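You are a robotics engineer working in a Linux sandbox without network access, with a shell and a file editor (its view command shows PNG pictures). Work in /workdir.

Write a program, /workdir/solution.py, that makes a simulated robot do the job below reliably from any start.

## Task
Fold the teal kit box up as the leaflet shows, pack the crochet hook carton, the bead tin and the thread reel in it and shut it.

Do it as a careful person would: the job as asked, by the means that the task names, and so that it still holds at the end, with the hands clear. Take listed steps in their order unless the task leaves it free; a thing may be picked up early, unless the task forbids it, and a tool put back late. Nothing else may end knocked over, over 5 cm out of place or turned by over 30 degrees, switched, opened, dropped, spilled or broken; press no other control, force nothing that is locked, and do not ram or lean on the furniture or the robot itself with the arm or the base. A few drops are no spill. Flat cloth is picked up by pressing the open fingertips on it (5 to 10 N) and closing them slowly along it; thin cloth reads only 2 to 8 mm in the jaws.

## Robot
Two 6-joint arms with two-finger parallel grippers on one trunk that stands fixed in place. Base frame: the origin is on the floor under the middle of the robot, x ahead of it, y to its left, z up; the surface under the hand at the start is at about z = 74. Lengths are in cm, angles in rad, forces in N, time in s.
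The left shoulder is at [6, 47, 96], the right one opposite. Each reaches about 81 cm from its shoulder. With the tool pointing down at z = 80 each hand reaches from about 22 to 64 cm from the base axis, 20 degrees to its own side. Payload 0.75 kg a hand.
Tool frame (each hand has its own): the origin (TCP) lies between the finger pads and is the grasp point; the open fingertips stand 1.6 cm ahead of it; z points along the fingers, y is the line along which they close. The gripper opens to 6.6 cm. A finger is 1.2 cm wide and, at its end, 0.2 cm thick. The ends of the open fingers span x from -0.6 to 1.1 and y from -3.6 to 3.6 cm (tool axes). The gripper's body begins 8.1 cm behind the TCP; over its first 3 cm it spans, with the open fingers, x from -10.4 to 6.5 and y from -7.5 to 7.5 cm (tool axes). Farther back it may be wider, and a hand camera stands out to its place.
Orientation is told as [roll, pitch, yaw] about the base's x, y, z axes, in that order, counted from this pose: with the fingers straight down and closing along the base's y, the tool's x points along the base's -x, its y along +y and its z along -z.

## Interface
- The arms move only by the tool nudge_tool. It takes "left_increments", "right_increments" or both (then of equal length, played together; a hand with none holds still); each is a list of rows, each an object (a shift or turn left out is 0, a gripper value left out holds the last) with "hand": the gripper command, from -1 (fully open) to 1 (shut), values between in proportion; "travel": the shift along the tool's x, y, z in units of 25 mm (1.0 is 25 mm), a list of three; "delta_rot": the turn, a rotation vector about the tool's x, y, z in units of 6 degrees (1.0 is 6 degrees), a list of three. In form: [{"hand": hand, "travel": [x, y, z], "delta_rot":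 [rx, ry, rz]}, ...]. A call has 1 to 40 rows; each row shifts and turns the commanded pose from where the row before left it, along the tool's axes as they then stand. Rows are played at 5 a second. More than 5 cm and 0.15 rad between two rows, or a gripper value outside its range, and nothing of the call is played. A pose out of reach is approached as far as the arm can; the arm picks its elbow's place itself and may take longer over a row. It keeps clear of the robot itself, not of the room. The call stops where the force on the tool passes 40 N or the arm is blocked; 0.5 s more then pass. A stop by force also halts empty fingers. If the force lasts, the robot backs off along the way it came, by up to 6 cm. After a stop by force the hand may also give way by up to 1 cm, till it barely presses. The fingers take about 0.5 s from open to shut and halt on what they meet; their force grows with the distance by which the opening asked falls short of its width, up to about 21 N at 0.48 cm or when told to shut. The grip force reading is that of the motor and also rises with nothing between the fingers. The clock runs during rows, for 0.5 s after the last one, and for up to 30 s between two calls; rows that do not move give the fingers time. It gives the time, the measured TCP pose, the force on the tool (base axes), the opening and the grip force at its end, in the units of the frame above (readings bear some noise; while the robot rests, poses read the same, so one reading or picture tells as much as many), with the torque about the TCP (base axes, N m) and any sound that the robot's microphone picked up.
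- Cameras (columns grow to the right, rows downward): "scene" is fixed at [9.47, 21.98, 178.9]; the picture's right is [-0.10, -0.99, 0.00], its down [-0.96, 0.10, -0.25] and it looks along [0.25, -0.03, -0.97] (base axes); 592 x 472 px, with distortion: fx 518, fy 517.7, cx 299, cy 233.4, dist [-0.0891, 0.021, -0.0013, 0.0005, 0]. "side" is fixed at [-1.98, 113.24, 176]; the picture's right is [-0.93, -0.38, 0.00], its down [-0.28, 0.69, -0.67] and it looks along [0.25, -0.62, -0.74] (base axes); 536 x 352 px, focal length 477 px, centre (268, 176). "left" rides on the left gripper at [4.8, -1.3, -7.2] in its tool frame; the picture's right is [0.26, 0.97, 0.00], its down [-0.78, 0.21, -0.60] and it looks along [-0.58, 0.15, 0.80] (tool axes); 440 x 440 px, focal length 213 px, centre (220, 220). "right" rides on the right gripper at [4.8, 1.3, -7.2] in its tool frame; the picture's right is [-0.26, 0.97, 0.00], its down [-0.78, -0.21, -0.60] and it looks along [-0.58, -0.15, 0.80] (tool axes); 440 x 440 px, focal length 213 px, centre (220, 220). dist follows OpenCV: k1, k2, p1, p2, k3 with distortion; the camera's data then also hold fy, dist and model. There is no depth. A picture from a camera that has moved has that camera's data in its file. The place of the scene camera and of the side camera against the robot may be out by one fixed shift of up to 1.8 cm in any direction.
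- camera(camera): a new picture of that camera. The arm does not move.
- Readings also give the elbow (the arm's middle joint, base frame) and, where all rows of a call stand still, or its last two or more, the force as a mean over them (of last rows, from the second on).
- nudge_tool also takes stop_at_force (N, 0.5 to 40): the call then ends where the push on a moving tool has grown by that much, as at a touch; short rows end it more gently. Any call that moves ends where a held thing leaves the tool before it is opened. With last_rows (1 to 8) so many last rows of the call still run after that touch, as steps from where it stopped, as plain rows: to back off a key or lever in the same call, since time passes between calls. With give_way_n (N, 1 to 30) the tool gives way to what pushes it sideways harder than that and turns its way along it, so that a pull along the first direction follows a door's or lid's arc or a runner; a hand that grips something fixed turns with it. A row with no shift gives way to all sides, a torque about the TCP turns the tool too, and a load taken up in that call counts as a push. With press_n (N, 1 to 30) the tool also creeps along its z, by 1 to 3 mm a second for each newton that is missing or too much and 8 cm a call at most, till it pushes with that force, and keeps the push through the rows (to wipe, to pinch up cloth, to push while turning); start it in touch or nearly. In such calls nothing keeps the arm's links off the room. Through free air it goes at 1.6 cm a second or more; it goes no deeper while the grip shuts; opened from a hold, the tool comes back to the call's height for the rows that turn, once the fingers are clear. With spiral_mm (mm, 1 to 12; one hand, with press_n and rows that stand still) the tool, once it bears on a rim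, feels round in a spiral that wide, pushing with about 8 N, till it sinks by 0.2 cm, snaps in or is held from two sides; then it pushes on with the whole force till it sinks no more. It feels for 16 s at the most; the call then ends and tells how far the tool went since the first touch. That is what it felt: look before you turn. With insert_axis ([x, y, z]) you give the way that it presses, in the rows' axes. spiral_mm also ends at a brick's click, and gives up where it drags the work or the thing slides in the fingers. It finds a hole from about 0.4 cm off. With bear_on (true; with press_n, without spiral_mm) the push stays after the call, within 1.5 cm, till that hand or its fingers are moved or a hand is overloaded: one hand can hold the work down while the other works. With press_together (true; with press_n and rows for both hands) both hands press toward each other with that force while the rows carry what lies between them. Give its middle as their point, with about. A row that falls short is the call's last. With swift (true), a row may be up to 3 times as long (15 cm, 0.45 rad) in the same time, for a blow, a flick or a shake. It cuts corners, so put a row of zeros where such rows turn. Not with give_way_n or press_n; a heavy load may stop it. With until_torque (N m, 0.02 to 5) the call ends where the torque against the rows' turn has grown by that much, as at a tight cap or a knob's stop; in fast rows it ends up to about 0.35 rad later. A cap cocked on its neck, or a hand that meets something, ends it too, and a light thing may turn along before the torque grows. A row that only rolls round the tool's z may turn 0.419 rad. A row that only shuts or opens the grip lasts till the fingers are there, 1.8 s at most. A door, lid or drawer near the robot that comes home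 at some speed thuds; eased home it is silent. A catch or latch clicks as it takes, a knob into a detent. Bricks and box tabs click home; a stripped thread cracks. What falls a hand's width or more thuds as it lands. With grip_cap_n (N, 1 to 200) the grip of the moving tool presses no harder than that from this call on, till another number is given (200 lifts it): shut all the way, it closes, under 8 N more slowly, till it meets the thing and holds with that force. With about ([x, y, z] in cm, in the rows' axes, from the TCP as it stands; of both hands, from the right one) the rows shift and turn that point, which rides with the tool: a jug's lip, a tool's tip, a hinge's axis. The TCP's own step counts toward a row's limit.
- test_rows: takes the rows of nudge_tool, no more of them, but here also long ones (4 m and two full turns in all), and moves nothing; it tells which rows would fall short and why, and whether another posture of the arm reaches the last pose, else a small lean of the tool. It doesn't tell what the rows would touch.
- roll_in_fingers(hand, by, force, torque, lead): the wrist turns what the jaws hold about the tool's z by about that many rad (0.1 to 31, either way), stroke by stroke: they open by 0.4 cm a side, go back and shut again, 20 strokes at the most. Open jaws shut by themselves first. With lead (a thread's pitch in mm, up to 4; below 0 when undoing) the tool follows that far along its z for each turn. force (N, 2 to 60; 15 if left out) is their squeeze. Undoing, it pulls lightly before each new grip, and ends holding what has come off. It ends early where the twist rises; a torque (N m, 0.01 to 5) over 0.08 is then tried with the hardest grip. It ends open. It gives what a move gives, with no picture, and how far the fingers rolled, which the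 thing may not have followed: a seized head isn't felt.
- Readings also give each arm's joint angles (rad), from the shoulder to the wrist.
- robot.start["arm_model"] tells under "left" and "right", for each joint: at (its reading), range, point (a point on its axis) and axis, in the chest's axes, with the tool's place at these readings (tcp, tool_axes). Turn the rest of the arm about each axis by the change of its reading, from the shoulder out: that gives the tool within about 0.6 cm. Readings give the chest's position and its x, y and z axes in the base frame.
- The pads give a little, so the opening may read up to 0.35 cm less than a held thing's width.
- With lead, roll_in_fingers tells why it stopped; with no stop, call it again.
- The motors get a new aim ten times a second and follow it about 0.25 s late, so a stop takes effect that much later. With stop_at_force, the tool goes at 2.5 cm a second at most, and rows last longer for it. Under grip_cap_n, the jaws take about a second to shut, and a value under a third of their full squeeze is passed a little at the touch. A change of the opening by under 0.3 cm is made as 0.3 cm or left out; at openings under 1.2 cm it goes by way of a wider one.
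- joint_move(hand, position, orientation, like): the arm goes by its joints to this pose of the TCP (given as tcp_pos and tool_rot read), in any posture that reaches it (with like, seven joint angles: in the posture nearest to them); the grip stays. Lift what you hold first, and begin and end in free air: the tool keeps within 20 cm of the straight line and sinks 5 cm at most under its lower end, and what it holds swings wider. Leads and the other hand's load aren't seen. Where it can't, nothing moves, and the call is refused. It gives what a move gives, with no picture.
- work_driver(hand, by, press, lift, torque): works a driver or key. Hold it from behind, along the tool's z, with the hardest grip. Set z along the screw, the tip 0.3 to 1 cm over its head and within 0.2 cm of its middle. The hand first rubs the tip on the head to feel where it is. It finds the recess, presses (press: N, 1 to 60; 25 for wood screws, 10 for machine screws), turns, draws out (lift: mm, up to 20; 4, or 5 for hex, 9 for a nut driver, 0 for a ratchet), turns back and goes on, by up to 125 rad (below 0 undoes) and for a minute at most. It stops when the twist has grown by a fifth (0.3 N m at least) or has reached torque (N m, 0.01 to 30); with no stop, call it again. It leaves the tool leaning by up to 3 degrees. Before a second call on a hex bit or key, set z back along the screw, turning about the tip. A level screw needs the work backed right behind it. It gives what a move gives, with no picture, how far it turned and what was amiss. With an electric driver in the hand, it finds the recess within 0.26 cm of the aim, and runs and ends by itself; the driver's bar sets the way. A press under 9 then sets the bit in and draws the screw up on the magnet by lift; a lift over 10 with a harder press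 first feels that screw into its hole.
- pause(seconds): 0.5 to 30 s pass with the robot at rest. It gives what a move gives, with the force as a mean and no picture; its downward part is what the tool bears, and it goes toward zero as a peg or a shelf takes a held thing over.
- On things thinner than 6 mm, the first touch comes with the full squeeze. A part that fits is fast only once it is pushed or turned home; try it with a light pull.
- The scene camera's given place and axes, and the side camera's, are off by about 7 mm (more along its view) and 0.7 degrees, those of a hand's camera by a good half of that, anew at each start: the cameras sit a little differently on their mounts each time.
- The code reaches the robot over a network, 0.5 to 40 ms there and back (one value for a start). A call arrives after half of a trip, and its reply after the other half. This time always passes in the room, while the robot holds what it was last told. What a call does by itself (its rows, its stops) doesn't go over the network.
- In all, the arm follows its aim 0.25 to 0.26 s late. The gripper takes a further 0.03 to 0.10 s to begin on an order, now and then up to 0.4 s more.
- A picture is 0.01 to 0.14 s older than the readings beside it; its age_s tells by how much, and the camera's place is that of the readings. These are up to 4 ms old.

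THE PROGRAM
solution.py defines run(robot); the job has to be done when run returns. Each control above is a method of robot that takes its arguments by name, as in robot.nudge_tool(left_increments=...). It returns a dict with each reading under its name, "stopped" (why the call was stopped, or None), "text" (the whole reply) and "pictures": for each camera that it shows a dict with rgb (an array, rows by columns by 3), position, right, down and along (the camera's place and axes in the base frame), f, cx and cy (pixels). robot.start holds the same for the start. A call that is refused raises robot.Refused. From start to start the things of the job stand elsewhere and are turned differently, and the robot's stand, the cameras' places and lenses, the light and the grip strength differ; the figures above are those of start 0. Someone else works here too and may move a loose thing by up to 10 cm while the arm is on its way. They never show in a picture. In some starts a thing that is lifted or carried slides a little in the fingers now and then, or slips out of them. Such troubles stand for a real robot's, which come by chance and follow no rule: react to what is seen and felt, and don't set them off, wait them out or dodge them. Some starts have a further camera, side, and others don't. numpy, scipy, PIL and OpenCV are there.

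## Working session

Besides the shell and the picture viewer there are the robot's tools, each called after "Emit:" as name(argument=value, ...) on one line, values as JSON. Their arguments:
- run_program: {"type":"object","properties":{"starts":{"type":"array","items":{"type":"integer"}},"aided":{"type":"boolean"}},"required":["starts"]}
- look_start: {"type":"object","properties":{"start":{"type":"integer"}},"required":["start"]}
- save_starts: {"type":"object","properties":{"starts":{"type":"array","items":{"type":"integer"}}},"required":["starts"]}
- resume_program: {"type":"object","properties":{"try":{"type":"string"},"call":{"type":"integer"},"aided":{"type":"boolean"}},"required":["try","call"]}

Start 0 reads:
time_s: 0.0
left_tcp_pos: [37.61, 28.19, 102.73]
left_tool_rot: [0.003, 0.011, -0.002]
left_contact_force: [-0.2, -1.0, 0.6]
left_moment: [-0.01, -0.02, -0.02]
left_finger_gap: 6.6
left_gripper_force: 0.0
left_joint angles: [0.536, 0.04, 0.0, 1.634, 0.002, 1.48, 0.534]
left_elbow: [12.11, 43.41, 125.71]
right_tcp_pos: [34.83, -6.02, 99.81]
right_tool_rot: [-0.012, 0.007, 0.002]
right_contact_force: [-0.1, -1.0, -0.3]
right_moment: [0.03, 0.01, -0.03]
right_finger_gap: 6.6
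right_gripper_force: 0.0
right_joint angles: [0.958, 0.536, 0.0, 1.002, 0.0, 1.62, 0.955]
right_elbow: [17.79, -30.3, 118.8]
chest position: [-0.01, -0.01, 96.0]
chest axes: [[1.0, 0.0, 0.0], [0.0, 1.0, 0.0], [0.0, 0.0, 1.0]]
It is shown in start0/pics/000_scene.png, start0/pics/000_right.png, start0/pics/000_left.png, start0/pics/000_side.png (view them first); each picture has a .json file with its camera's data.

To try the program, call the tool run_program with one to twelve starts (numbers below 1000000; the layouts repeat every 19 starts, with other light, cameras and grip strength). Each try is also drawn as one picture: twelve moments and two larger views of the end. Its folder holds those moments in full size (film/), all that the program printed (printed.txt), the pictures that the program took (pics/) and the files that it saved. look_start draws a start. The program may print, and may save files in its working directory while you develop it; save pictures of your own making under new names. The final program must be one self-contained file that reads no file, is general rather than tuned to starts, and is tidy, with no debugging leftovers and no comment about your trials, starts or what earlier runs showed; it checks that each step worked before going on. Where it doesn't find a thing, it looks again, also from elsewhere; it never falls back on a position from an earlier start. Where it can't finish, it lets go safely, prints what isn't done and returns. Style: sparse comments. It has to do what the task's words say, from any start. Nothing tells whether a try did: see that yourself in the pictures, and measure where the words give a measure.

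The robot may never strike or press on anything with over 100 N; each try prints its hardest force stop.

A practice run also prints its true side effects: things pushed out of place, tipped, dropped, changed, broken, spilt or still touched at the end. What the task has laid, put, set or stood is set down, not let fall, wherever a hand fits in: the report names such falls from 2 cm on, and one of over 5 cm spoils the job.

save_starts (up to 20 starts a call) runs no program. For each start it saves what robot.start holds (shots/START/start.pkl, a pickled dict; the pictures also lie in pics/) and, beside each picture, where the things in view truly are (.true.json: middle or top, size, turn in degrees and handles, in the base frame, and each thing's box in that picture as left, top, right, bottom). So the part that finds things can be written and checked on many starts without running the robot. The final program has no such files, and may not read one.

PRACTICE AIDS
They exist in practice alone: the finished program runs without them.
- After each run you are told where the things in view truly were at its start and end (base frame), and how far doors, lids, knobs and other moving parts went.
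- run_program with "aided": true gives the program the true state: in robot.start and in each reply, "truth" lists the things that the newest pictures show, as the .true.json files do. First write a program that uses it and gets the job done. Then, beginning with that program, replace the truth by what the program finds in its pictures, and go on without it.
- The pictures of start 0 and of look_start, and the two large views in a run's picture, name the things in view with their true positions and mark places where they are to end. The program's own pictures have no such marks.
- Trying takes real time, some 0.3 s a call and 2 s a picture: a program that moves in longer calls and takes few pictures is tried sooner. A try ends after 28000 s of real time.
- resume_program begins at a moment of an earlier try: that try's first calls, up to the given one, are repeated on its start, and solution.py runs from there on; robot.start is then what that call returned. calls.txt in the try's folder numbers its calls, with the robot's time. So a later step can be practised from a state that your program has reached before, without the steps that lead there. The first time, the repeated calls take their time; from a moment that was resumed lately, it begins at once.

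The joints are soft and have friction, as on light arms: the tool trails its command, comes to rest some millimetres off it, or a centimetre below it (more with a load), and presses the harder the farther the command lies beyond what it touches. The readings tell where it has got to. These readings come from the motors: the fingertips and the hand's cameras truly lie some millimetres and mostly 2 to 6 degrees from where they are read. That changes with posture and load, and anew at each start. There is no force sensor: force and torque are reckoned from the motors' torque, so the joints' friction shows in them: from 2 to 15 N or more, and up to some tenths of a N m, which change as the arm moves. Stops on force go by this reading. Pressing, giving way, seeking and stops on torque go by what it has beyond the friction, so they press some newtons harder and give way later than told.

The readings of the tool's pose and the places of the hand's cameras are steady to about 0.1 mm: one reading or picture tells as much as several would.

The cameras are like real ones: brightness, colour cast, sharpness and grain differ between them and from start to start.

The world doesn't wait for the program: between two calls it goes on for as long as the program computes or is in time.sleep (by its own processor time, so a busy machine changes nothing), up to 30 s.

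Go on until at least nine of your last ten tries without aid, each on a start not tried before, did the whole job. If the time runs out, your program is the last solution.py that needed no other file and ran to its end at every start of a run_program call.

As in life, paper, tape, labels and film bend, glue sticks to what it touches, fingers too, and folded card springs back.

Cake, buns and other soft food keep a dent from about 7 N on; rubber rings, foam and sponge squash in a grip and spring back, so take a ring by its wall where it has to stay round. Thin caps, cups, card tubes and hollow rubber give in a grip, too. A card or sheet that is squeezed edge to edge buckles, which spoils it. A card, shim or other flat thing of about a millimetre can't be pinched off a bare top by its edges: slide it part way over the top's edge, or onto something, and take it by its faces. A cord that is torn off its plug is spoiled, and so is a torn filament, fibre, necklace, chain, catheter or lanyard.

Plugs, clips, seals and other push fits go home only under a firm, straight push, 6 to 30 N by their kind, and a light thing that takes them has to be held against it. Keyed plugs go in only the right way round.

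```bash
cd /workdir; ls -laR . | head -60; cat start0/pics/*.json
```

```text
.:
total 16
drwxr-xr-x  4 agent agent 4096 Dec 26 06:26 .
drwxr-xr-x 22 root  root  4096 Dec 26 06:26 ..
drwxr-xr-x  2 agent agent 4096 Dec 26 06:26 pics
drwxr-xr-x  3 agent agent 4096 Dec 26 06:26 start0

./pics:
total 8
drwxr-xr-x 2 agent agent 4096 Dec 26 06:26 .
drwxr-xr-x 4 agent agent 4096 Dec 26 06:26 ..

./start0:
total 12
drwxr-xr-x 3 agent agent 4096 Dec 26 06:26 .
drwxr-xr-x 4 agent agent 4096 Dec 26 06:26 ..
drwxr-xr-x 2 agent agent 4096 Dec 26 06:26 pics

./start0/pics:
total 1136
drwxr-xr-x 2 agent agent   4096 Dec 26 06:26 .
drwxr-xr-x 3 agent agent   4096 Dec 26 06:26 ..
-rw-r--r-- 1 agent agent    193 Jan  1  1970 000_left.json
-rw-r--r-- 1 agent agent 247833 Jan  1  1970 000_left.png
-rw-r--r-- 1 agent agent    197 Jan  1  1970 000_right.json
-rw-r--r-- 1 agent agent 217277 Jan  1  1970 000_right.png
-rw-r--r-- 1 agent agent    268 Jan  1  1970 000_scene.json
-rw-r--r-- 1 agent agent 345857 Jan  1  1970 000_scene.png
-rw-r--r-- 1 agent agent    196 Jan  1  1970 000_side.json
-rw-r--r-- 1 agent agent 317651 Jan  1  1970 000_side.png
{"position": [32.76, 27.0, 109.99], "right": [-0.2544, 0.9671, 0.005], "down": [0.7816, 0.2025, 0.5901], "along": [0.5697, 0.154, -0.8074], "f": 213.3, "cx": 220.0, "cy": 220.0, "age_s": 0.099}{"position": [30.13, -4.66, 107.18], "right": [0.2544, 0.967, -0.0145], "down": [0.7803, -0.1964, 0.5938], "along": [0.5713, -0.1623, -0.8045], "f": 213.3, "cx": 220.0, "cy": 220.0, "age_s": 0.119}{"position": [9.47, 21.98, 178.9], "right": [-0.1, -0.995, 0.0], "down": [-0.9633, 0.0969, -0.2502], "along": [0.2489, -0.025, -0.9682], "f": 518.0, "cx": 299.0, "cy": 233.4, "fy": 517.7, "dist": [-0.0891, 0.021, -0.0013, 0.0005, 0], "model": "radial", "age_s": 0.121}{"position":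 [-1.98, 113.24, 176.0], "right": [-0.927, -0.3752, 0.0], "down": [-0.2782, 0.6875, -0.6708], "along": [0.2517, -0.6218, -0.7416], "f": 477.1, "cx": 268.0, "cy": 176.0, "age_s": 0.114}
```

View /workdir/start0/pics/000_scene.png

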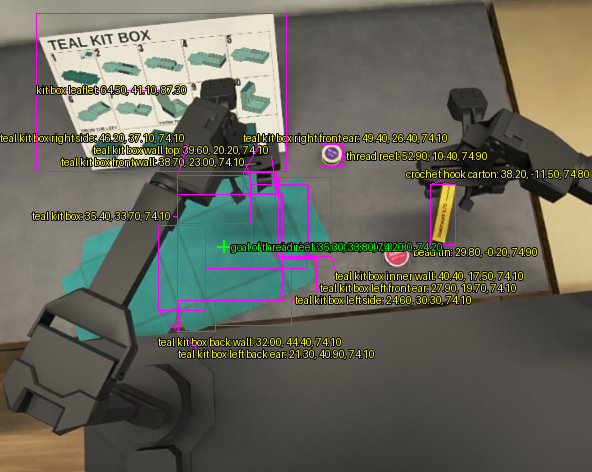

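View /workdir/start0/pics/000_right.png

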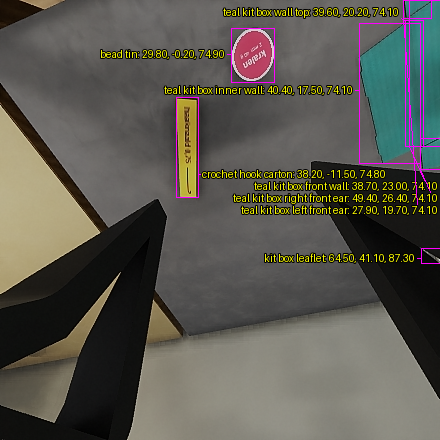

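View /workdir/start0/pics/000_left.png

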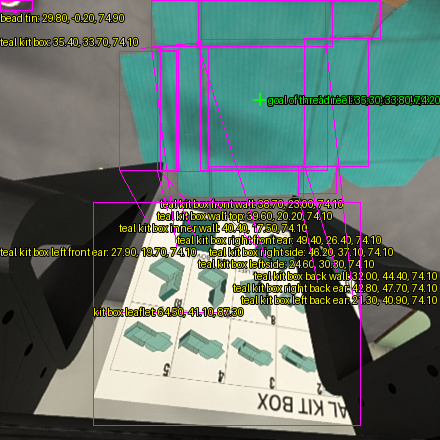

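View /workdir/start0/pics/000_side.png

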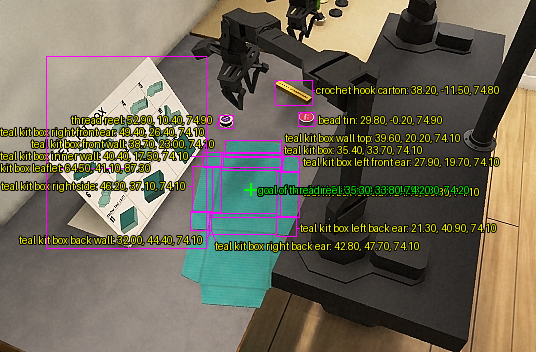

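Emit:
save_starts(starts=[0,1,2,3,4,5,6,7,8,9,10,11,12,13,14,15,16,17,18])

```text
shots/0: start.pkl, pics/000_scene.true.json, pics/000_right.true.json, pics/000_left.true.json, pics/000_side.true.json
shots/1: start.pkl, pics/000_scene.true.json, pics/000_right.true.json, pics/000_left.true.json, pics/000_side.true.json
shots/2: start.pkl, pics/000_scene.true.json, pics/000_right.true.json, pics/000_left.true.json, pics/000_side.true.json
shots/3: start.pkl, pics/000_scene.true.json, pics/000_right.true.json, pics/000_left.true.json, pics/000_side.true.json
shots/4: start.pkl, pics/000_scene.true.json, pics/000_right.true.json, pics/000_left.true.json, pics/000_side.true.json
shots/5: start.pkl, pics/000_scene.true.json, pics/000_right.true.json, pics/000_left.true.json, pics/000_side.true.json
shots/6: start.pkl, pics/000_scene.true.json, pics/000_right.true.json, pics/000_left.true.json, pics/000_side.true.json
shots/7: start.pkl, pics/000_scene.true.json, pics/000_right.true.json, pics/000_left.true.json, pics/000_side.true.json
shots/8: start.pkl, pics/000_scene.true.json, pics/000_right.true.json, pics/000_left.true.json, pics/000_side.true.json
shots/9: start.pkl, pics/000_scene.true.json, pics/000_right.true.json, pics/000_left.true.json, pics/000_side.true.json
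shots/10: start.pkl, pics/000_scene.true.json, pics/000_right.true.json, pics/000_left.true.json, pics/000_side.true.json
shots/11: start.pkl, pics/000_scene.true.json, pics/000_right.true.json, pics/000_left.true.json, pics/000_side.true.json
shots/12: start.pkl, pics/000_scene.true.json, pics/000_right.true.json, pics/000_left.true.json, pics/000_side.true.json
shots/13: start.pkl, pics/000_scene.true.json, pics/000_right.true.json, pics/000_left.true.json, pics/000_side.true.json
shots/14: start.pkl, pics/000_scene.true.json, pics/000_right.true.json, pics/000_left.true.json, pics/000_side.true.json
shots/15: start.pkl, pics/000_scene.true.json, pics/000_right.true.json, pics/000_left.true.json, pics/000_side.true.json
shots/16: start.pkl, pics/000_scene.true.json, pics/000_right.true.json, pics/000_left.true.json, pics/000_side.true.json
shots/17: start.pkl, pics/000_scene.true.json, pics/000_right.true.json, pics/000_left.true.json, pics/000_side.true.json
shots/18: start.pkl, pics/000_scene.true.json, pics/000_right.true.json, pics/000_left.true.json, pics/000_side.true.json
```

```bash
cd /workdir; nproc; free -g; python3 -c "import cv2, scipy, numpy, sys; print(cv2.__version__, scipy.__version__, numpy.__version__, sys.version)"; pip list 2>/dev/null
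```

```text
2
               total        used        free      shared  buff/cache   available
Mem:               3           0           3           0           0           3
Swap:              0           0           0
4.12.0 1.16.1 2.3.5 3.13.15 (main, Aug  5 2026, 12:25:43) [GCC 15.3.0]
```

```bash
cd /workdir; ls shots/0 shots/0/pics; cat shots/0/pics/000_scene.true.json | python3 -m json.tool --compact; python3 -c "
import pickle
d=pickle.load(open('shots/0/start.pkl','rb'))
for k,v in d.items():
    if k=='pictures':
        for c,p in v.items(): print(c,{a:(b.shape if a=='rgb' else b) for a,b in p.items()})
    else: print(k,':',v)
"
```

```text
shots/0:
pics
start.pkl

shots/0/pics:
000_left.json
000_left.png
000_left.true.json
000_right.json
000_right.png
000_right.true.json
000_scene.json
000_scene.png
000_scene.true.json
000_side.json
000_side.png
000_side.true.json
{"time_s":0.0,"things":[{"name":"teal kit box","centre":[35.4,33.7,74.1],"size":[17.2,16.9,0.2],"yaw":17.0,"tilt":0,"foot_top_z":[74.0,74.2],"box":[177,194,282,300]},{"name":"crochet hook carton","centre":[38.2,-11.5,74.8],"size":[14.0,2.6,1.7],"yaw":-20.0,"tilt":0,"foot_top_z":[74.0,75.7],"box":[430,184,455,244]},{"name":"teal kit box inside","top":[35.3,33.8,74.2],"size":[14.6,13.6],"yaw":17.0},{"name":"bead tin","centre":[29.8,-0.2,74.9],"size":[4.9,4.9,1.8],"yaw":-77.0,"tilt":0,"foot_top_z":[74.0,75.8],"box":[383,243,409,267]},{"name":"thread reel","centre":[52.9,10.4,74.9],"size":[4.2,4.2,1.8],"yaw":-125.0,"tilt":0,"foot_top_z":[74.0,75.8],"box":[321,144,342,166]},{"name":"teal kit box front wall","centre":[38.7,23.0,74.1],"moves":"turns","axis":[-0.95,-0.3,0.0],"pivot":[37.9,25.6,74.1],"now":-0.0,"shut_open":[90.0,0.0],"box":[251,184,307,268]},{"name":"teal kit box wall top","centre":[39.6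,20.2,74.1],"moves":"turns","axis":[-0.95,-0.3,0.0],"pivot":[39.5,20.5,74.1],"now":-0.0,"shut_open":[90.0,0.0],"box":[275,185,308,256]},{"name":"teal kit box inner wall","centre":[40.4,17.5,74.1],"handles":[[41.0,15.7,74.1]],"moves":"turns","axis":[-0.95,-0.3,0.0],"pivot":[39.6,20.0,74.1],"now":-0.0,"shut_open":[90.0,0.0],"box":[278,177,331,256]},{"name":"teal kit box right front ear","centre":[49.4,26.4,74.1],"handles":[[49.7,24.1,74.1]],"moves":"turns","axis":[-0.95,-0.3,0.0],"pivot":[48.6,29.2,74.1],"now":-0.0,"shut_open":[90.0,0.0],"box":[243,172,276,193]},{"name":"teal kit box right side","centre":[46.2,37.1,74.1],"moves":"turns","axis":[0.3,-0.95,0.0],"pivot":[43.6,36.3,74.1],"now":-0.0,"shut_open":[90.0,0.0],"box":[177,175,250,223]},{"name":"teal kit box left front ear","centre":[27.9,19.7,74.1],"handles":[[29.6,17.9,74.1]],"moves":"turns","axis":[-0.95,-0.3,0.0],"pivot":[27.0,22.5,74.1],"now":-0.0,"shut_open":[90.0,0.0],"box":[282,258,316,291]},{"name":"teal kit box left side","centre":[24.6,30.3,74.1],"moves":"turns","axis":[-0.3,0.95,0.0],"pivot":[27.2,31.1,74.1],"now":-0.0,"shut_open":[90.0,0.0],"box":[205,268,291,325]},{"name":"teal kit box back wall","centre":[32.0,44.4,74.1],"moves":"turns","axis":[0.95,0.3,0.0],"pivot":[32.8,41.8,74.1],"now":-0.0,"shut_open":[90.0,0.0],"box":[158,225,205,310]},{"name":"teal kit box right back ear","centre":[42.8,47.7,74.1],"handles":[[41.7,49.7,74.1]],"moves":"turns","axis":[0.95,0.3,0.0],"pivot":[43.7,44.9,74.1],"now":0.0,"shut_open":[90.0,0.0]},{"name":"teal kit box left back ear","centre":[21.3,40.9,74.1],"handles":[[21.7,43.4,74.1]],"moves":"turns","axis":[0.95,0.3,0.0],"pivot":[22.1,38.2,74.1],"now":0.0,"shut_open":[90.0,0.0],"box":[178,300,215,331]},{"name":"kit box leaflet","centre":[64.5,41.1,87.3],"size":[42.0,19.3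,26.5],"yaw":-90.0,"tilt":0,"foot_top_z":[74.0,100.5],"box":[36,13,286,171]}]}
stopped : None
text : time_s: 0.0
left_tcp_pos: [37.61, 28.19, 102.73]
left_tool_rot: [0.003, 0.011, -0.002]
left_contact_force: [-0.2, -1.0, 0.6]
left_moment: [-0.01, -0.02, -0.02]
left_finger_gap: 6.6
left_gripper_force: 0.0
left_joint angles: [0.536, 0.04, 0.0, 1.634, 0.002, 1.48, 0.534]
left_elbow: [12.11, 43.41, 125.71]
right_tcp_pos: [34.83, -6.02, 99.81]
right_tool_rot: [-0.012, 0.007, 0.002]
right_contact_force: [-0.1, -1.0, -0.3]
right_moment: [0.03, 0.01, -0.03]
right_finger_gap: 6.6
right_gripper_force: 0.0
right_joint angles: [0.958, 0.536, 0.0, 1.002, 0.0, 1.62, 0.955]
right_elbow: [17.79, -30.3, 118.8]
chest position: [-0.01, -0.01, 96.0]
chest axes: [[1.0, 0.0, 0.0], [0.0, 1.0, 0.0], [0.0, 0.0, 1.0]]
time_s : 0.0
left_tcp_pos : [37.61, 28.19, 102.73]
left_tool_rot : [0.003, 0.011, -0.002]
left_contact_force : [-0.2, -1.0, 0.6]
left_moment : [-0.01, -0.02, -0.02]
left_finger_gap : 6.6
left_gripper_force : 0.0
left_joint angles : [0.536, 0.04, 0.0, 1.634, 0.002, 1.48, 0.534]
left_elbow : [12.11, 43.41, 125.71]
right_tcp_pos : [34.83, -6.02, 99.81]
right_tool_rot : [-0.012, 0.007, 0.002]
right_contact_force : [-0.1, -1.0, -0.3]
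right_moment : [0.03, 0.01, -0.03]
right_finger_gap : 6.6
right_gripper_force : 0.0
right_joint angles : [0.958, 0.536, 0.0, 1.002, 0.0, 1.62, 0.955]
right_elbow : [17.79, -30.3, 118.8]
chest position : [-0.01, -0.01, 96.0]
chest axes : [[1.0, 0.0, 0.0], [0.0, 1.0, 0.0], [0.0, 0.0, 1.0]]
scene {'position': array([  9.47,  21.98, 178.9 ]), 'right': array([-0.1  , -0.995,  0.   ]), 'down': array([-0.9633,  0.0969, -0.2502]), 'along': array([ 0.2489, -0.025 , -0.9682]), 'f': 518.0, 'cx': 299.0, 'cy': 233.4, 'fy': 517.7, 'dist': array([-0.0891,  0.021 , -0.0013,  0.0005,  0.    ]), 'model': 'radial', 'age_s': 0.121, 'rgb': (472, 592, 3)}
right {'position': array([ 30.13,  -4.66, 107.18]), 'right': array([ 0.2544,  0.967 , -0.0145]), 'down': array([ 0.7803, -0.1964,  0.5938]), 'along': array([ 0.5713, -0.1623, -0.8045]), 'f': 213.3, 'cx': 220.0, 'cy': 220.0, 'age_s': 0.119, 'rgb': (440, 440, 3)}
left {'position': array([ 32.76,  27.  , 109.99]), 'right': array([-0.2544,  0.9671,  0.005 ]), 'down': array([0.7816, 0.2025, 0.5901]), 'along': array([ 0.5697,  0.154 , -0.8074]), 'f': 213.3, 'cx': 220.0, 'cy': 220.0, 'age_s': 0.099, 'rgb': (440, 440, 3)}
side {'position': array([ -1.98, 113.24, 176.  ]), 'right': array([-0.927 , -0.3752,  0.    ]), 'down': array([-0.2782,  0.6875, -0.6708]), 'along': array([ 0.2517, -0.6218, -0.7416]), 'f': 477.1, 'cx': 268.0, 'cy': 176.0, 'age_s': 0.114, 'rgb': (352, 536, 3)}
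arm_model : {'left': {'at': [0.53599, 0.03944, 0.0, 1.63293, 0.00192, 1.48004, 0.53372], 'range': [[-3.05433, 3.05433], [-1.81514, 1.22173], [0.0, 0.0], [0.03491, 3.10669], [-3.05433, 3.05433], [-1.8326, 2.19911], [-3.05433, 3.05433]], 'point': [[6.0, 47.0, -4.8], [6.0, 47.0, 0.0], [6.0, 47.0, 0.0], [12.13, 43.36, 29.74], [29.24, 33.2, 27.71], [37.8, 28.12, 26.7], [37.69, 28.16, 16.22]], 'axis': [[0.0, 0.0, -1.0], [0.5106, 0.8598, 0.0], [0.0, 0.0, 0.0], [0.5106, 0.8598, 0.0], [-0.8554, 0.508, 0.1015], [0.5105, 0.8599, -0.002], [0.0104, -0.0039, 0.9999]], 'slides': [False, False, False, False, False, False, False], 'tcp': [37.6, 28.19, 6.72], 'tool_axes': [[-1.0, 0.0012, 0.0096], [0.0012, 1.0, 0.0039], [-0.0096, 0.0039, -0.9999]]}, 'right': {'at': [0.95784, 0.53547, 0.0, 1.00182, -0.00017, 1.61932, 0.95522], 'range': [[-3.05433, 3.05433], [-1.81514, 1.22173], [0.0, 0.0], [0.03491, 3.10669], [-3.05433, 3.05433], [-1.8326, 2.19911], [-3.05433, 3.05433]], 'point': [[6.0, -47.0, -4.81], [6.0, -47.0, 0.0], [6.0, -47.0, 0.0], [17.75, -30.29, 22.76], [29.25, -13.94, 23.44], [35.0, -5.77, 23.77], [34.92, -5.9, 13.3]], 'axis': [[0.0, 0.0, 1.0], [-0.8179, 0.5753, 0.0], [0.0, 0.0, 0.0], [-0.8179, 0.5753, 0.0], [0.575, 0.8175, 0.0336], [-0.8179, 0.5753, -0.0002], [-0.0084, -0.0123, -0.9999]], 'slides': [False, False, False, False, False, False, False], 'tcp': [34.84, -6.01, 3.8], 'tool_axes': [[-1.0, -0.0018, 0.0076], [-0.0019, 0.9999, -0.0122], [-0.0076, -0.0123, -0.9999]]}}
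```

```bash
cd /workdir; cat > montage.py <<'E'
import sys, cv2, numpy as np
def montage(files, out, cols=3, scale=1.0, labels=None):
    ims=[cv2.imread(f) if isinstance(f,str) else f for f in files]
    ims=[cv2.resize(i,None,fx=scale,fy=scale,interpolation=cv2.INTER_AREA if scale<1 else cv2.INTER_CUBIC) for i in ims]
    h=max(i.shape[0] for i in ims); w=max(i.shape[1] for i in ims)
    rows=(len(ims)+cols-1)//cols
    M=np.zeros((rows*h,cols*w,3),np.uint8)
    for k,i in enumerate(ims):
        r,c=divmod(k,cols); M[r*h:r*h+i.shape[0],c*w:c*w+i.shape[1]]=i
        lab=labels[k] if labels else (files[k][-24:] if isinstance(files[k],str) else str(k))
        cv2.putText(M,lab,(c*w+3,r*h+14),0,0.45,(0,255,255),1)
    cv2.imwrite(out,M)
if __name__=='__main__':
    montage(sys.argv[4:],sys.argv[1],int(sys.argv[2]),float(sys.argv[3]))
E
mkdir -p v; python3 montage.py v/m.png 3 1 shots/{0,1,2,3,4,5,6,7,8}/pics/000_scene.png; python3 montage.py v/m2.png 3 1 shots/{9,10,11,12,13,14,15,16,17,18}/pics/000_scene.png
```

```text
(no output)
```

View /workdir/v/m.png

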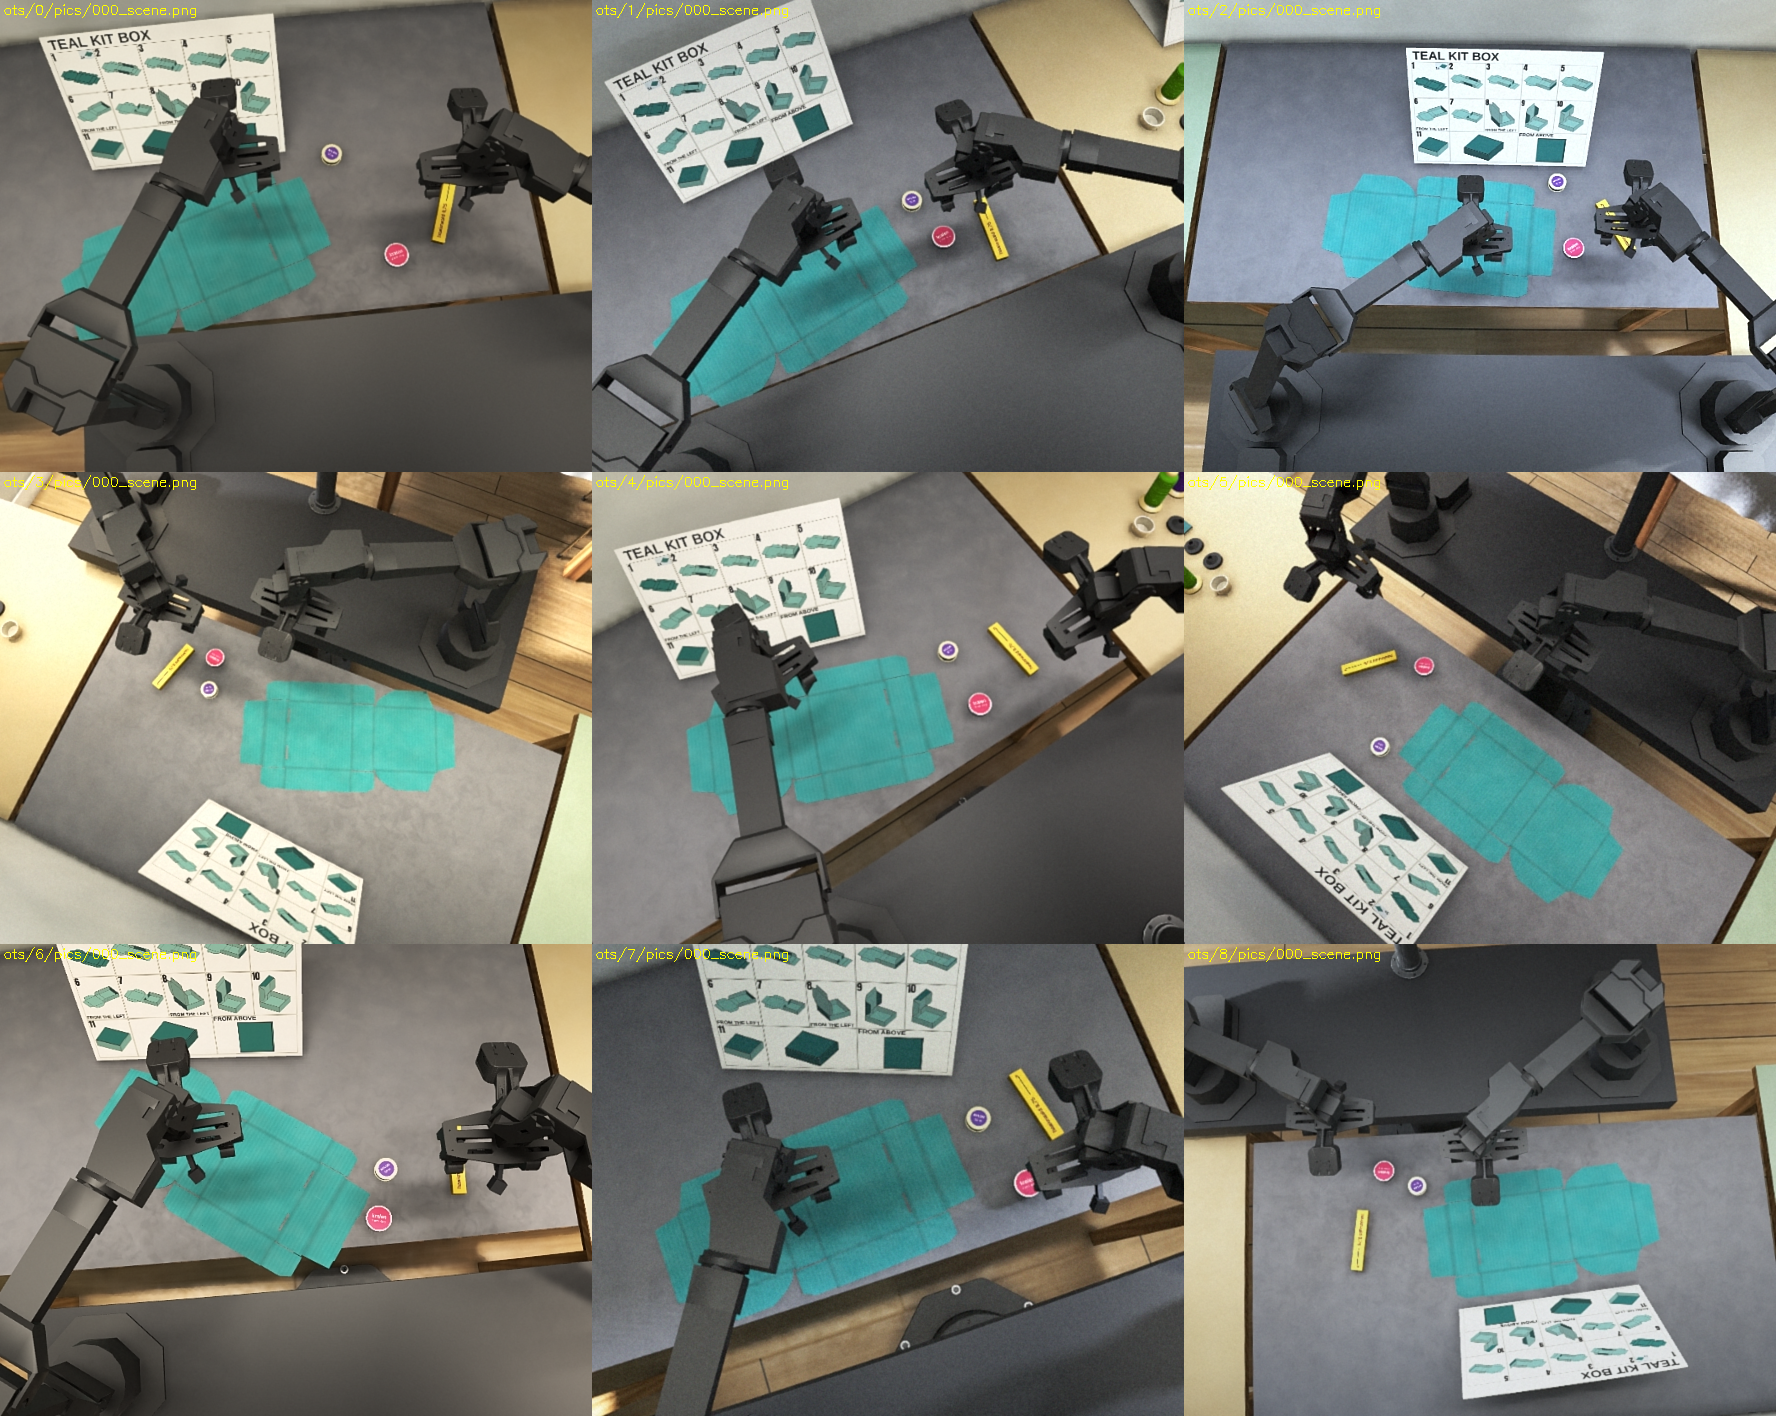

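View /workdir/v/m2.png

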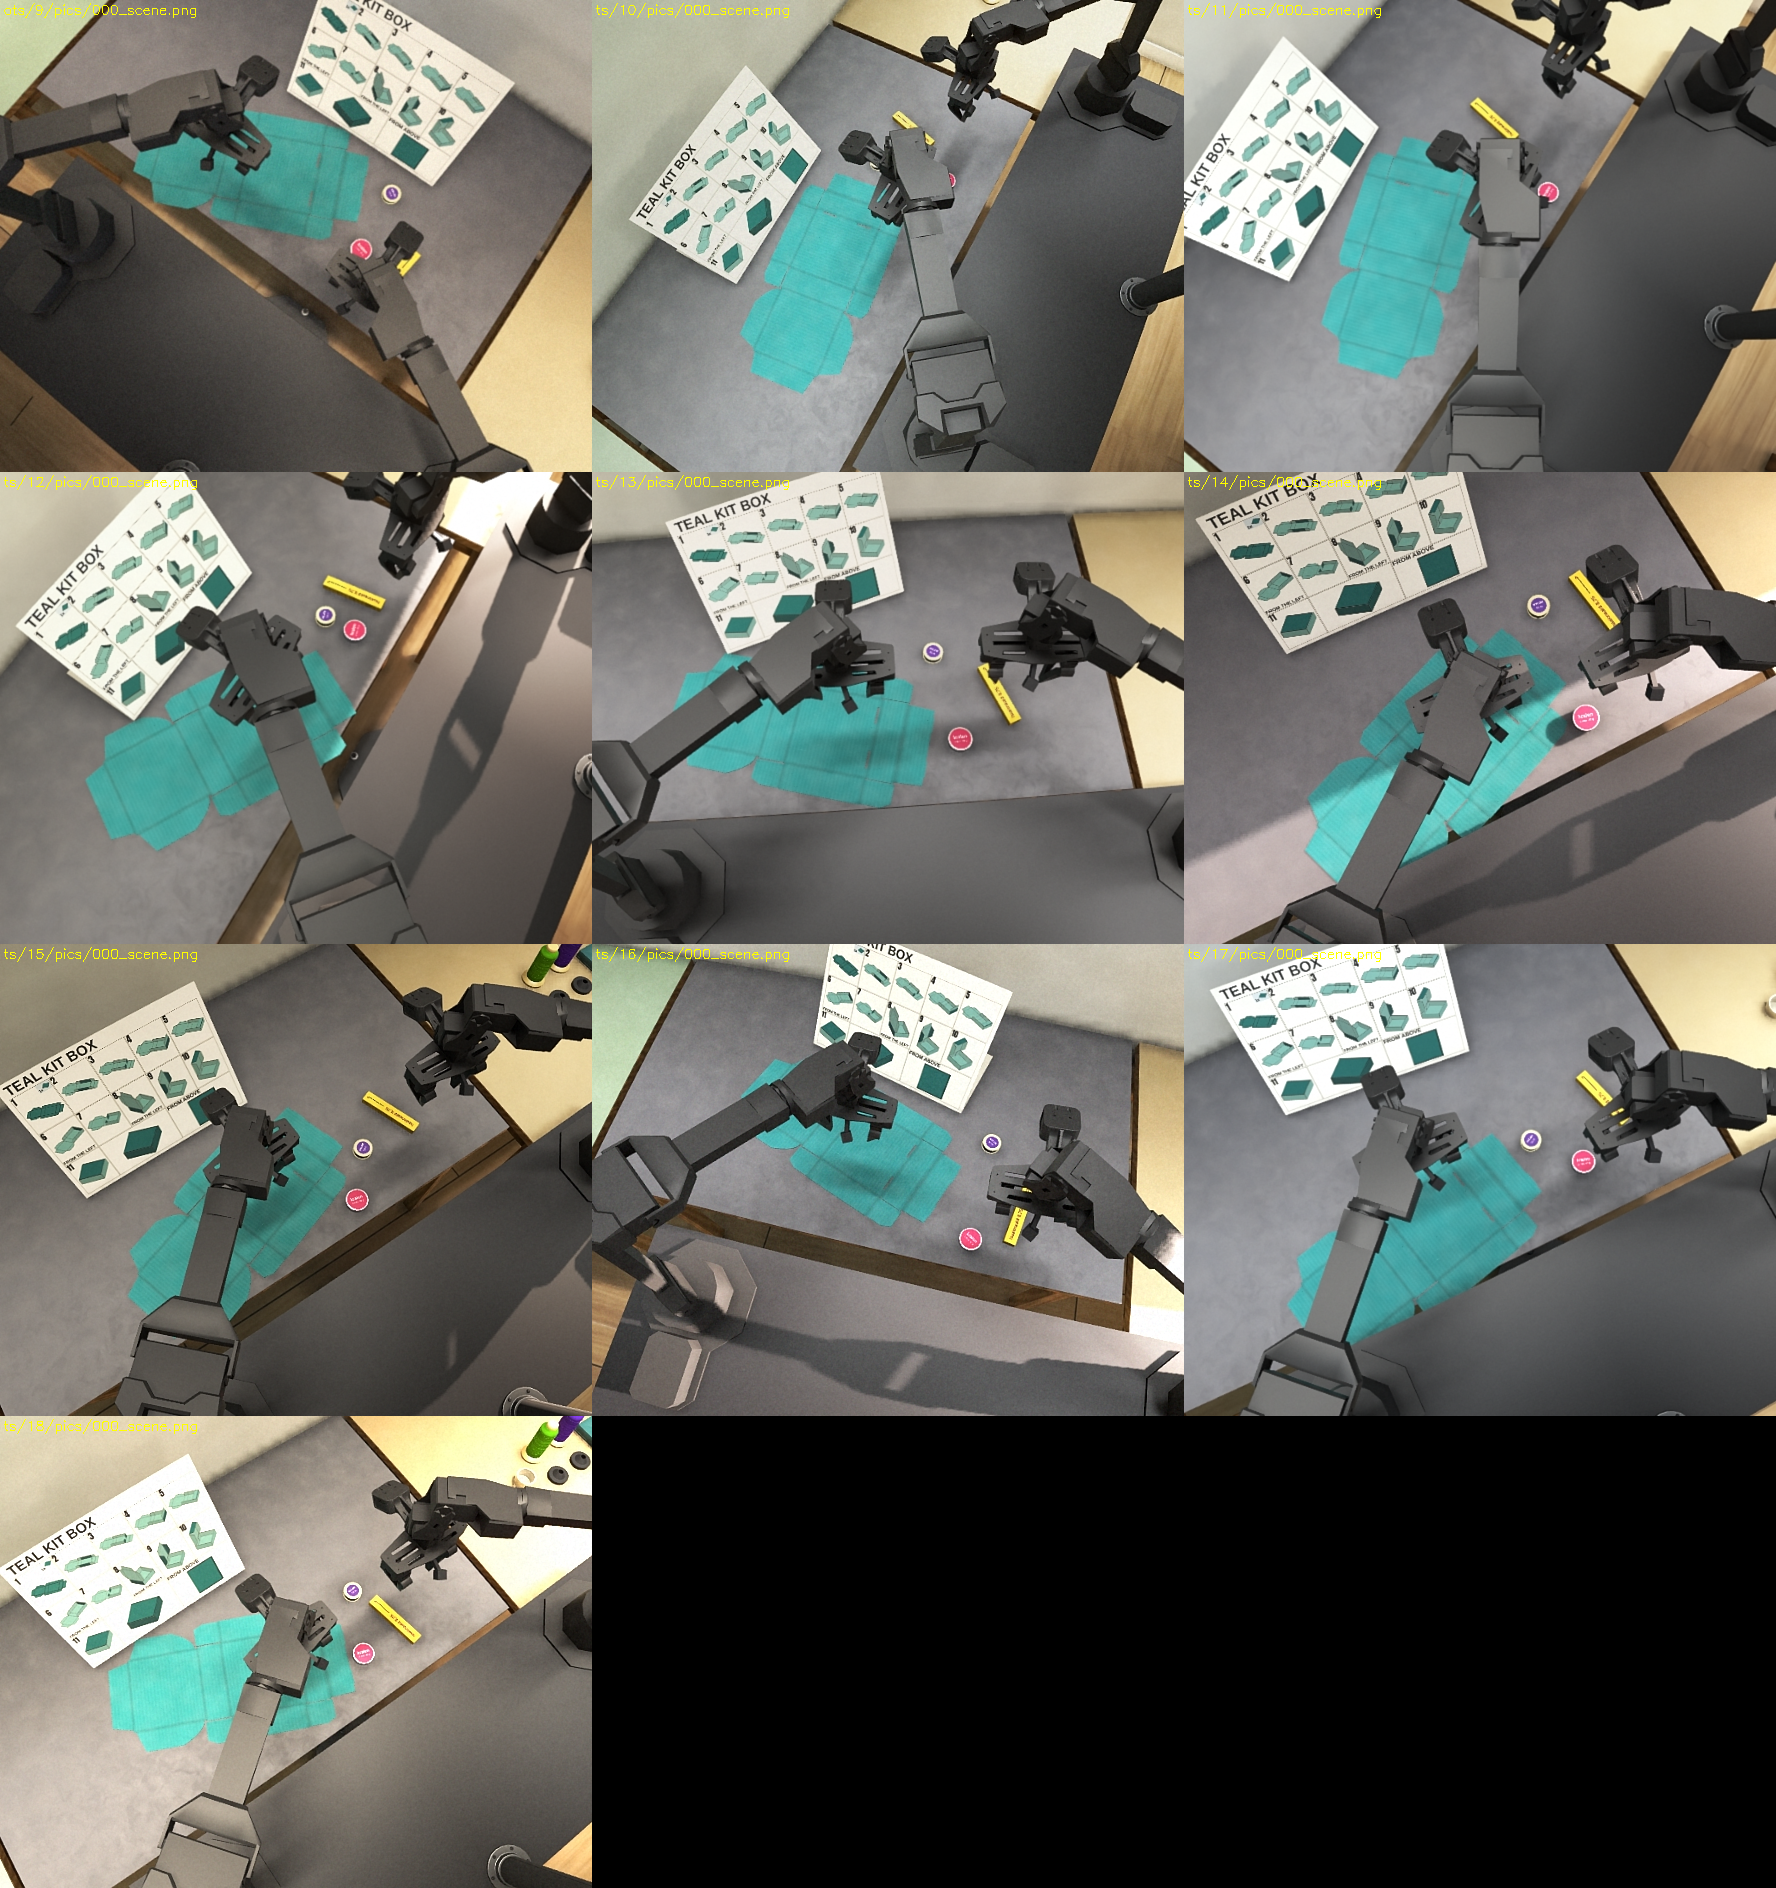

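```bash
cd /workdir; cat > tab.py <<'E'
import json,glob,pickle,numpy as np
for s in range(19):
    T={}
    for f in glob.glob(f'shots/{s}/pics/*.true.json'):
        for t in json.load(open(f))['things']: T[t['name']]=t
    d=pickle.load(open(f'shots/{s}/start.pkl','rb'))
    g=lambda n:(T[n]['centre'],T[n]['yaw']) if n in T else None
    print(s,'box',g('teal kit box'),T['teal kit box']['size'],'leaf',g('kit box leaflet'),'\n    cart',g('crochet hook carton'),T['crochet hook carton']['size'],'tin',g('bead tin'),T['bead tin']['size'],'reel',g('thread reel'),T['thread reel']['size'], list(d['pictures']), d['pictures']['scene']['position'], d['left_tcp_pos'], d['right_tcp_pos'],d['chest position'])
names=set()
for f in glob.glob(f'shots/*/pics/*.true.json'):
    for t in json.load(open(f))['things']: names.add(t['name'])
print(names)
E
python3 tab.py
```

```text
0 box ([35.4, 33.7, 74.1], 17.0) [17.2, 16.9, 0.2] leaf ([64.5, 41.1, 87.3], -90.0) 
    cart ([38.2, -11.5, 74.8], -20.0) [14.0, 2.6, 1.7] tin ([29.8, -0.2, 74.9], -77.0) [4.9, 4.9, 1.8] reel ([52.9, 10.4, 74.9], -125.0) [4.2, 4.2, 1.8] ['scene', 'right', 'left', 'side'] [  9.47  21.98 178.9 ] [37.61, 28.19, 102.73] [34.83, -6.02, 99.81] [-0.01, -0.01, 96.0]
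1 box ([35.8, 16.9, 74.1], 11.0) [17.2, 16.9, 0.2] leaf None 
    cart ([33.2, -21.2, 74.8], -4.0) [14.0, 2.6, 1.7] tin ([35.0, -11.1, 74.9], -81.0) [4.9, 4.9, 1.8] reel ([45.2, -8.0, 74.9], -93.0) [4.2, 4.2, 1.8] ['scene', 'right', 'left', 'side'] [  5.49  12.76 177.25] [32.51, 14.08, 99.83] [33.16, -12.36, 98.47] [0.02, -0.0, 96.01]
2 box ([46.5, 6.9, 74.1], -5.0) [17.2, 16.9, 0.2] leaf None 
    cart ([48.7, -27.4, 74.8], 29.0) [14.0, 2.6, 1.7] tin ([43.2, -17.1, 74.9], -57.0) [4.9, 4.9, 1.8] reel ([59.7, -13.8, 74.9], -64.0) [4.2, 4.2, 1.8] ['scene', 'right', 'left', 'side'] [  7.3    3.47 206.87] [34.84, 6.16, 97.93] [38.41, -22.93, 98.53] [0.0, -0.01, 96.0]
3 box ([38.4, 22.2, 74.1], 19.0) [17.2, 16.9, 0.2] leaf None 
    cart ([36.2, -20.3, 74.8], -15.0) [14.0, 2.6, 1.7] tin ([29.8, -10.9, 74.9], -96.0) [4.9, 4.9, 1.8] reel ([38.3, -8.7, 74.9], -57.0) [4.2, 4.2, 1.8] ['scene', 'right', 'left', 'side'] [ 56.02  23.91 178.21] [26.63, 11.55, 107.17] [33.46, -11.57, 103.9] [0.0, -0.01, 96.0]
4 box ([43.5, 23.8, 74.1], -20.0) [17.2, 16.9, 0.2] leaf None 
    cart ([39.6, -14.7, 74.8], 4.0) [14.0, 2.6, 1.7] tin ([33.0, -0.7, 74.9], -108.0) [4.9, 4.9, 1.8] reel ([46.8, -2.3, 74.9], -85.0) [4.2, 4.2, 1.8] ['scene', 'right', 'left', 'side'] [ 14.94  33.93 171.36] [45.67, 33.47, 99.21] [27.47, -9.12, 106.16] [0.02, 0.0, 96.01]
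5 box ([46.8, 6.6, 74.1], -1.0) [17.2, 16.9, 0.2] leaf None 
    cart ([41.3, -33.9, 74.8], -35.0) [14.0, 2.6, 1.7] tin ([33.6, -22.1, 74.9], -60.0) [4.9, 4.9, 1.8] reel ([55.9, -17.4, 74.9], -78.0) [4.2, 4.2, 1.8] ['scene', 'right', 'left', 'side'] [ 61.02  14.59 174.12] [28.42, 5.8, 105.51] [35.15, -33.19, 102.07] [0.0, -0.02, 95.99]
6 box ([38.8, 19.3, 74.1], -35.0) [17.2, 16.9, 0.2] leaf None 
    cart ([39.6, -18.6, 74.8], -3.0) [14.0, 2.6, 1.7] tin ([29.3, -2.3, 74.9], -103.0) [4.9, 4.9, 1.8] reel ([38.6, -4.8, 74.9], -60.0) [4.2, 4.2, 1.8] ['scene', 'right', 'left', 'side'] [ 20.45  13.09 173.81] [38.05, 26.16, 102.26] [33.38, -11.91, 104.23] [-0.01, 0.01, 95.99]
7 box ([45.0, 18.6, 74.1], 3.0) [17.2, 16.9, 0.2] leaf None 
    cart ([50.2, -17.2, 74.8], 13.0) [14.0, 2.6, 1.7] tin ([37.2, -10.7, 74.9], -88.0) [4.9, 4.9, 1.8] reel ([50.9, -6.4, 74.9], -121.0) [4.2, 4.2, 1.8] ['scene', 'right', 'left', 'side'] [ 26.89  18.81 174.32] [42.27, 26.94, 100.5] [34.17, -8.99, 103.07] [0.0, -0.0, 95.99]
8 box ([44.6, 20.3, 74.1], 4.0) [17.2, 16.9, 0.2] leaf None 
    cart ([44.6, -14.8, 74.8], -8.0) [14.0, 2.6, 1.7] tin ([28.6, -8.7, 74.9], -98.0) [4.9, 4.9, 1.8] reel ([32.6, -1.0, 74.9], -67.0) [4.2, 4.2, 1.8] ['scene', 'right', 'left', 'side'] [ 54.25  14.89 211.07] [32.03, 15.03, 105.07] [26.75, -11.34, 107.02] [0.01, -0.01, 95.99]
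9 box ([43.1, 23.8, 74.1], 25.0) [17.2, 16.9, 0.2] leaf None 
    cart ([39.1, -11.4, 74.8], -7.0) [14.0, 2.6, 1.7] tin ([39.0, -1.9, 74.9], -103.0) [4.9, 4.9, 1.8] reel ([53.9, -0.1, 74.9], -122.0) [4.2, 4.2, 1.8] ['scene', 'right', 'left', 'side'] [ 20.23   1.37 172.69] [33.15, 25.53, 105.48] [28.45, -5.41, 94.57] [0.01, -0.0, 96.0]
10 box ([47.3, 21.6, 74.1], 9.0) [17.2, 16.9, 0.2] leaf None 
    cart ([46.5, -18.3, 74.8], -16.0) [14.0, 2.6, 1.7] tin ([31.2, -8.3, 74.9], -99.0) [4.9, 4.9, 1.8] reel ([49.9, -4.6, 74.9], -127.0) [4.2, 4.2, 1.8] ['scene', 'right', 'left', 'side'] [ 18.74  40.92 175.35] [32.23, 14.75, 104.82] [32.3, -14.52, 100.02] [0.0, -0.01, 96.0]
11 box ([47.6, 15.3, 74.1], 19.0) [17.2, 16.9, 0.2] leaf None 
    cart ([45.4, -16.0, 74.8], -11.0) [14.0, 2.6, 1.7] tin ([24.9, -7.3, 74.9], -88.0) [4.9, 4.9, 1.8] reel ([39.7, -7.4, 74.9], -57.0) [4.2, 4.2, 1.8] ['scene', 'right', 'left', 'side'] [ 20.58  28.09 175.47] [27.22, 9.88, 106.39] [31.54, -16.13, 105.55] [0.0, -0.0, 96.01]
12 box ([40.7, 21.8, 74.1], -29.0) [17.2, 16.9, 0.2] leaf None 
    cart ([37.8, -15.2, 74.8], 5.0) [14.0, 2.6, 1.7] tin ([33.2, -7.0, 74.9], -76.0) [4.9, 4.9, 1.8] reel ([40.3, -6.9, 74.9], -70.0) [4.2, 4.2, 1.8] ['scene', 'right', 'left', 'side'] [ 19.14  39.99 172.29] [35.32, 22.39, 103.24] [27.87, -7.98, 104.65] [-0.02, 0.02, 95.99]
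13 box ([36.1, 18.3, 74.1], -15.0) [17.2, 16.9, 0.2] leaf None 
    cart ([41.5, -16.4, 74.8], 21.0) [14.0, 2.6, 1.7] tin ([32.0, -7.1, 74.9], -87.0) [4.9, 4.9, 1.8] reel ([51.9, -3.5, 74.9], -118.0) [4.2, 4.2, 1.8] ['scene', 'right', 'left', 'side'] [  4.54   8.8  171.91] [32.22, 14.7, 103.96] [32.94, -12.97, 104.36] [-0.0, 0.0, 96.02]
14 box ([34.4, 15.1, 74.1], 21.0) [17.2, 16.9, 0.2] leaf None 
    cart ([45.4, -18.5, 74.8], 8.0) [14.0, 2.6, 1.7] tin ([26.7, -6.0, 74.9], -105.0) [4.9, 4.9, 1.8] reel ([49.6, -8.3, 74.9], -97.0) [4.2, 4.2, 1.8] ['scene', 'right', 'left', 'side'] [ 17.73  16.95 177.04] [32.53, 14.09, 102.09] [28.08, -7.29, 106.31] [-0.0, 0.0, 96.01]
15 box ([43.2, 16.1, 74.1], 18.0) [17.2, 16.9, 0.2] leaf None 
    cart ([42.6, -19.0, 74.8], 20.0) [14.0, 2.6, 1.7] tin ([29.5, 0.0, 74.9], -104.0) [4.9, 4.9, 1.8] reel ([38.6, -8.1, 74.9], -57.0) [4.2, 4.2, 1.8] ['scene', 'right', 'left', 'side'] [ 12.77  28.07 173.75] [37.74, 18.02, 97.83] [32.4, -14.26, 104.83] [-0.0, 0.01, 95.98]
16 box ([47.1, 24.0, 74.1], -21.0) [17.2, 16.9, 0.2] leaf None 
    cart ([38.8, -11.5, 74.8], -11.0) [14.0, 2.6, 1.7] tin ([30.9, -1.8, 74.9], -125.0) [4.9, 4.9, 1.8] reel ([54.5, -2.9, 74.9], -121.0) [4.2, 4.2, 1.8] ['scene', 'right', 'left', 'side'] [  6.28  11.41 169.39] [38.88, 24.98, 99.41] [28.35, -6.07, 106.31] [0.01, -0.0, 95.99]
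17 box ([32.4, 20.2, 74.1], 14.0) [17.2, 16.9, 0.2] leaf None 
    cart ([41.7, -21.4, 74.8], 16.0) [14.0, 2.6, 1.7] tin ([31.1, -11.0, 74.9], -107.0) [4.9, 4.9, 1.8] reel ([39.8, -3.4, 74.9], -62.0) [4.2, 4.2, 1.8] ['scene', 'right', 'left', 'side'] [ 14.92  17.87 179.53] [36.96, 19.66, 103.55] [27.53, -9.15, 107.37] [0.0, -0.02, 96.0]
18 box ([39.8, 16.4, 74.1], -24.0) [17.2, 16.9, 0.2] leaf None 
    cart ([32.7, -15.6, 74.8], 10.0) [14.0, 2.6, 1.7] tin ([30.2, -4.6, 74.9], -109.0) [4.9, 4.9, 1.8] reel ([43.8, -11.7, 74.9], -85.0) [4.2, 4.2, 1.8] ['scene', 'right', 'left', 'side'] [ 15.49  23.96 174.61] [33.12, 12.44, 99.63] [33.19, -12.4, 102.0] [-0.0, -0.01, 95.98]
{'teal kit box left back ear', 'teal kit box left lid wing', 'teal kit box lid', 'kit box leaflet', 'thread reel', 'teal kit box left front ear', 'teal kit box lid flap', 'bead tin', 'teal kit box inside', 'teal kit box right back ear', 'teal kit box left side', 'teal kit box right front ear', 'teal kit box right side', 'teal kit box back wall', 'teal kit box', 'teal kit box right lid wing', 'teal kit box inner wall', 'crochet hook carton', 'teal kit box front wall', 'teal kit box wall top'}
```

```bash
cd /workdir; cat > solution.py <<'E'
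import numpy as np, cv2, json
from scipy.spatial.transform import Rotation as Rot
R0=np.diag([-1.,1,-1])
def R_of(rpy): return Rot.from_euler('xyz',rpy).as_matrix()@R0
def rpy_of(R): return Rot.from_matrix(R@R0).as_euler('xyz')
def rows(p,R,q,S,step=2.0,turn=0.1,hand=None):
    rv=Rot.from_matrix(R.T@S).as_rotvec()
    n=int(max(1,np.ceil(np.linalg.norm(q-p)/step),np.ceil(np.linalg.norm(rv)/turn)))
    out=[];Rk=R
    for k in range(n):
        r={'travel':list(Rk.T@(q-p)/n/2.5),'delta_rot':list(rv/n/np.radians(6))}
        if hand is not None: r['hand']=hand
        out.append(r); Rk=Rk@Rot.from_rotvec(rv/n).as_matrix()
    return out
def run(robot):
    st=robot.start
    p=np.array(st['left_tcp_pos']);R=R_of(st['left_tool_rot'])
    for q,rpy in [((46,52,100),(0,-.45,0)),((46,41,100),(0,-.45,0)),((46,30,100),(0,-.45,0)),((50,28,97),(0,-.45,0)),((50,36,97),(0,-.45,0)),((50,44,97),(0,-.45,0)),((50,52,97),(0,-.45,0)),((50,52,90),(0,-.45,0)),((50,44,90),(0,-.45,0)),((50,36,90),(0,-.45,0)),((50,28,90),(0,-.45,0))]:
        q=np.array(q,float);S=R_of(rpy)
        r=robot.nudge_tool(left_increments=rows(p,R,q,S))
        print(q,r['text'],list(r['pictures']),list(r.keys()))
        p,R=q,S
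        r=robot.camera(camera='left')
E
```

```text
(no output)
```

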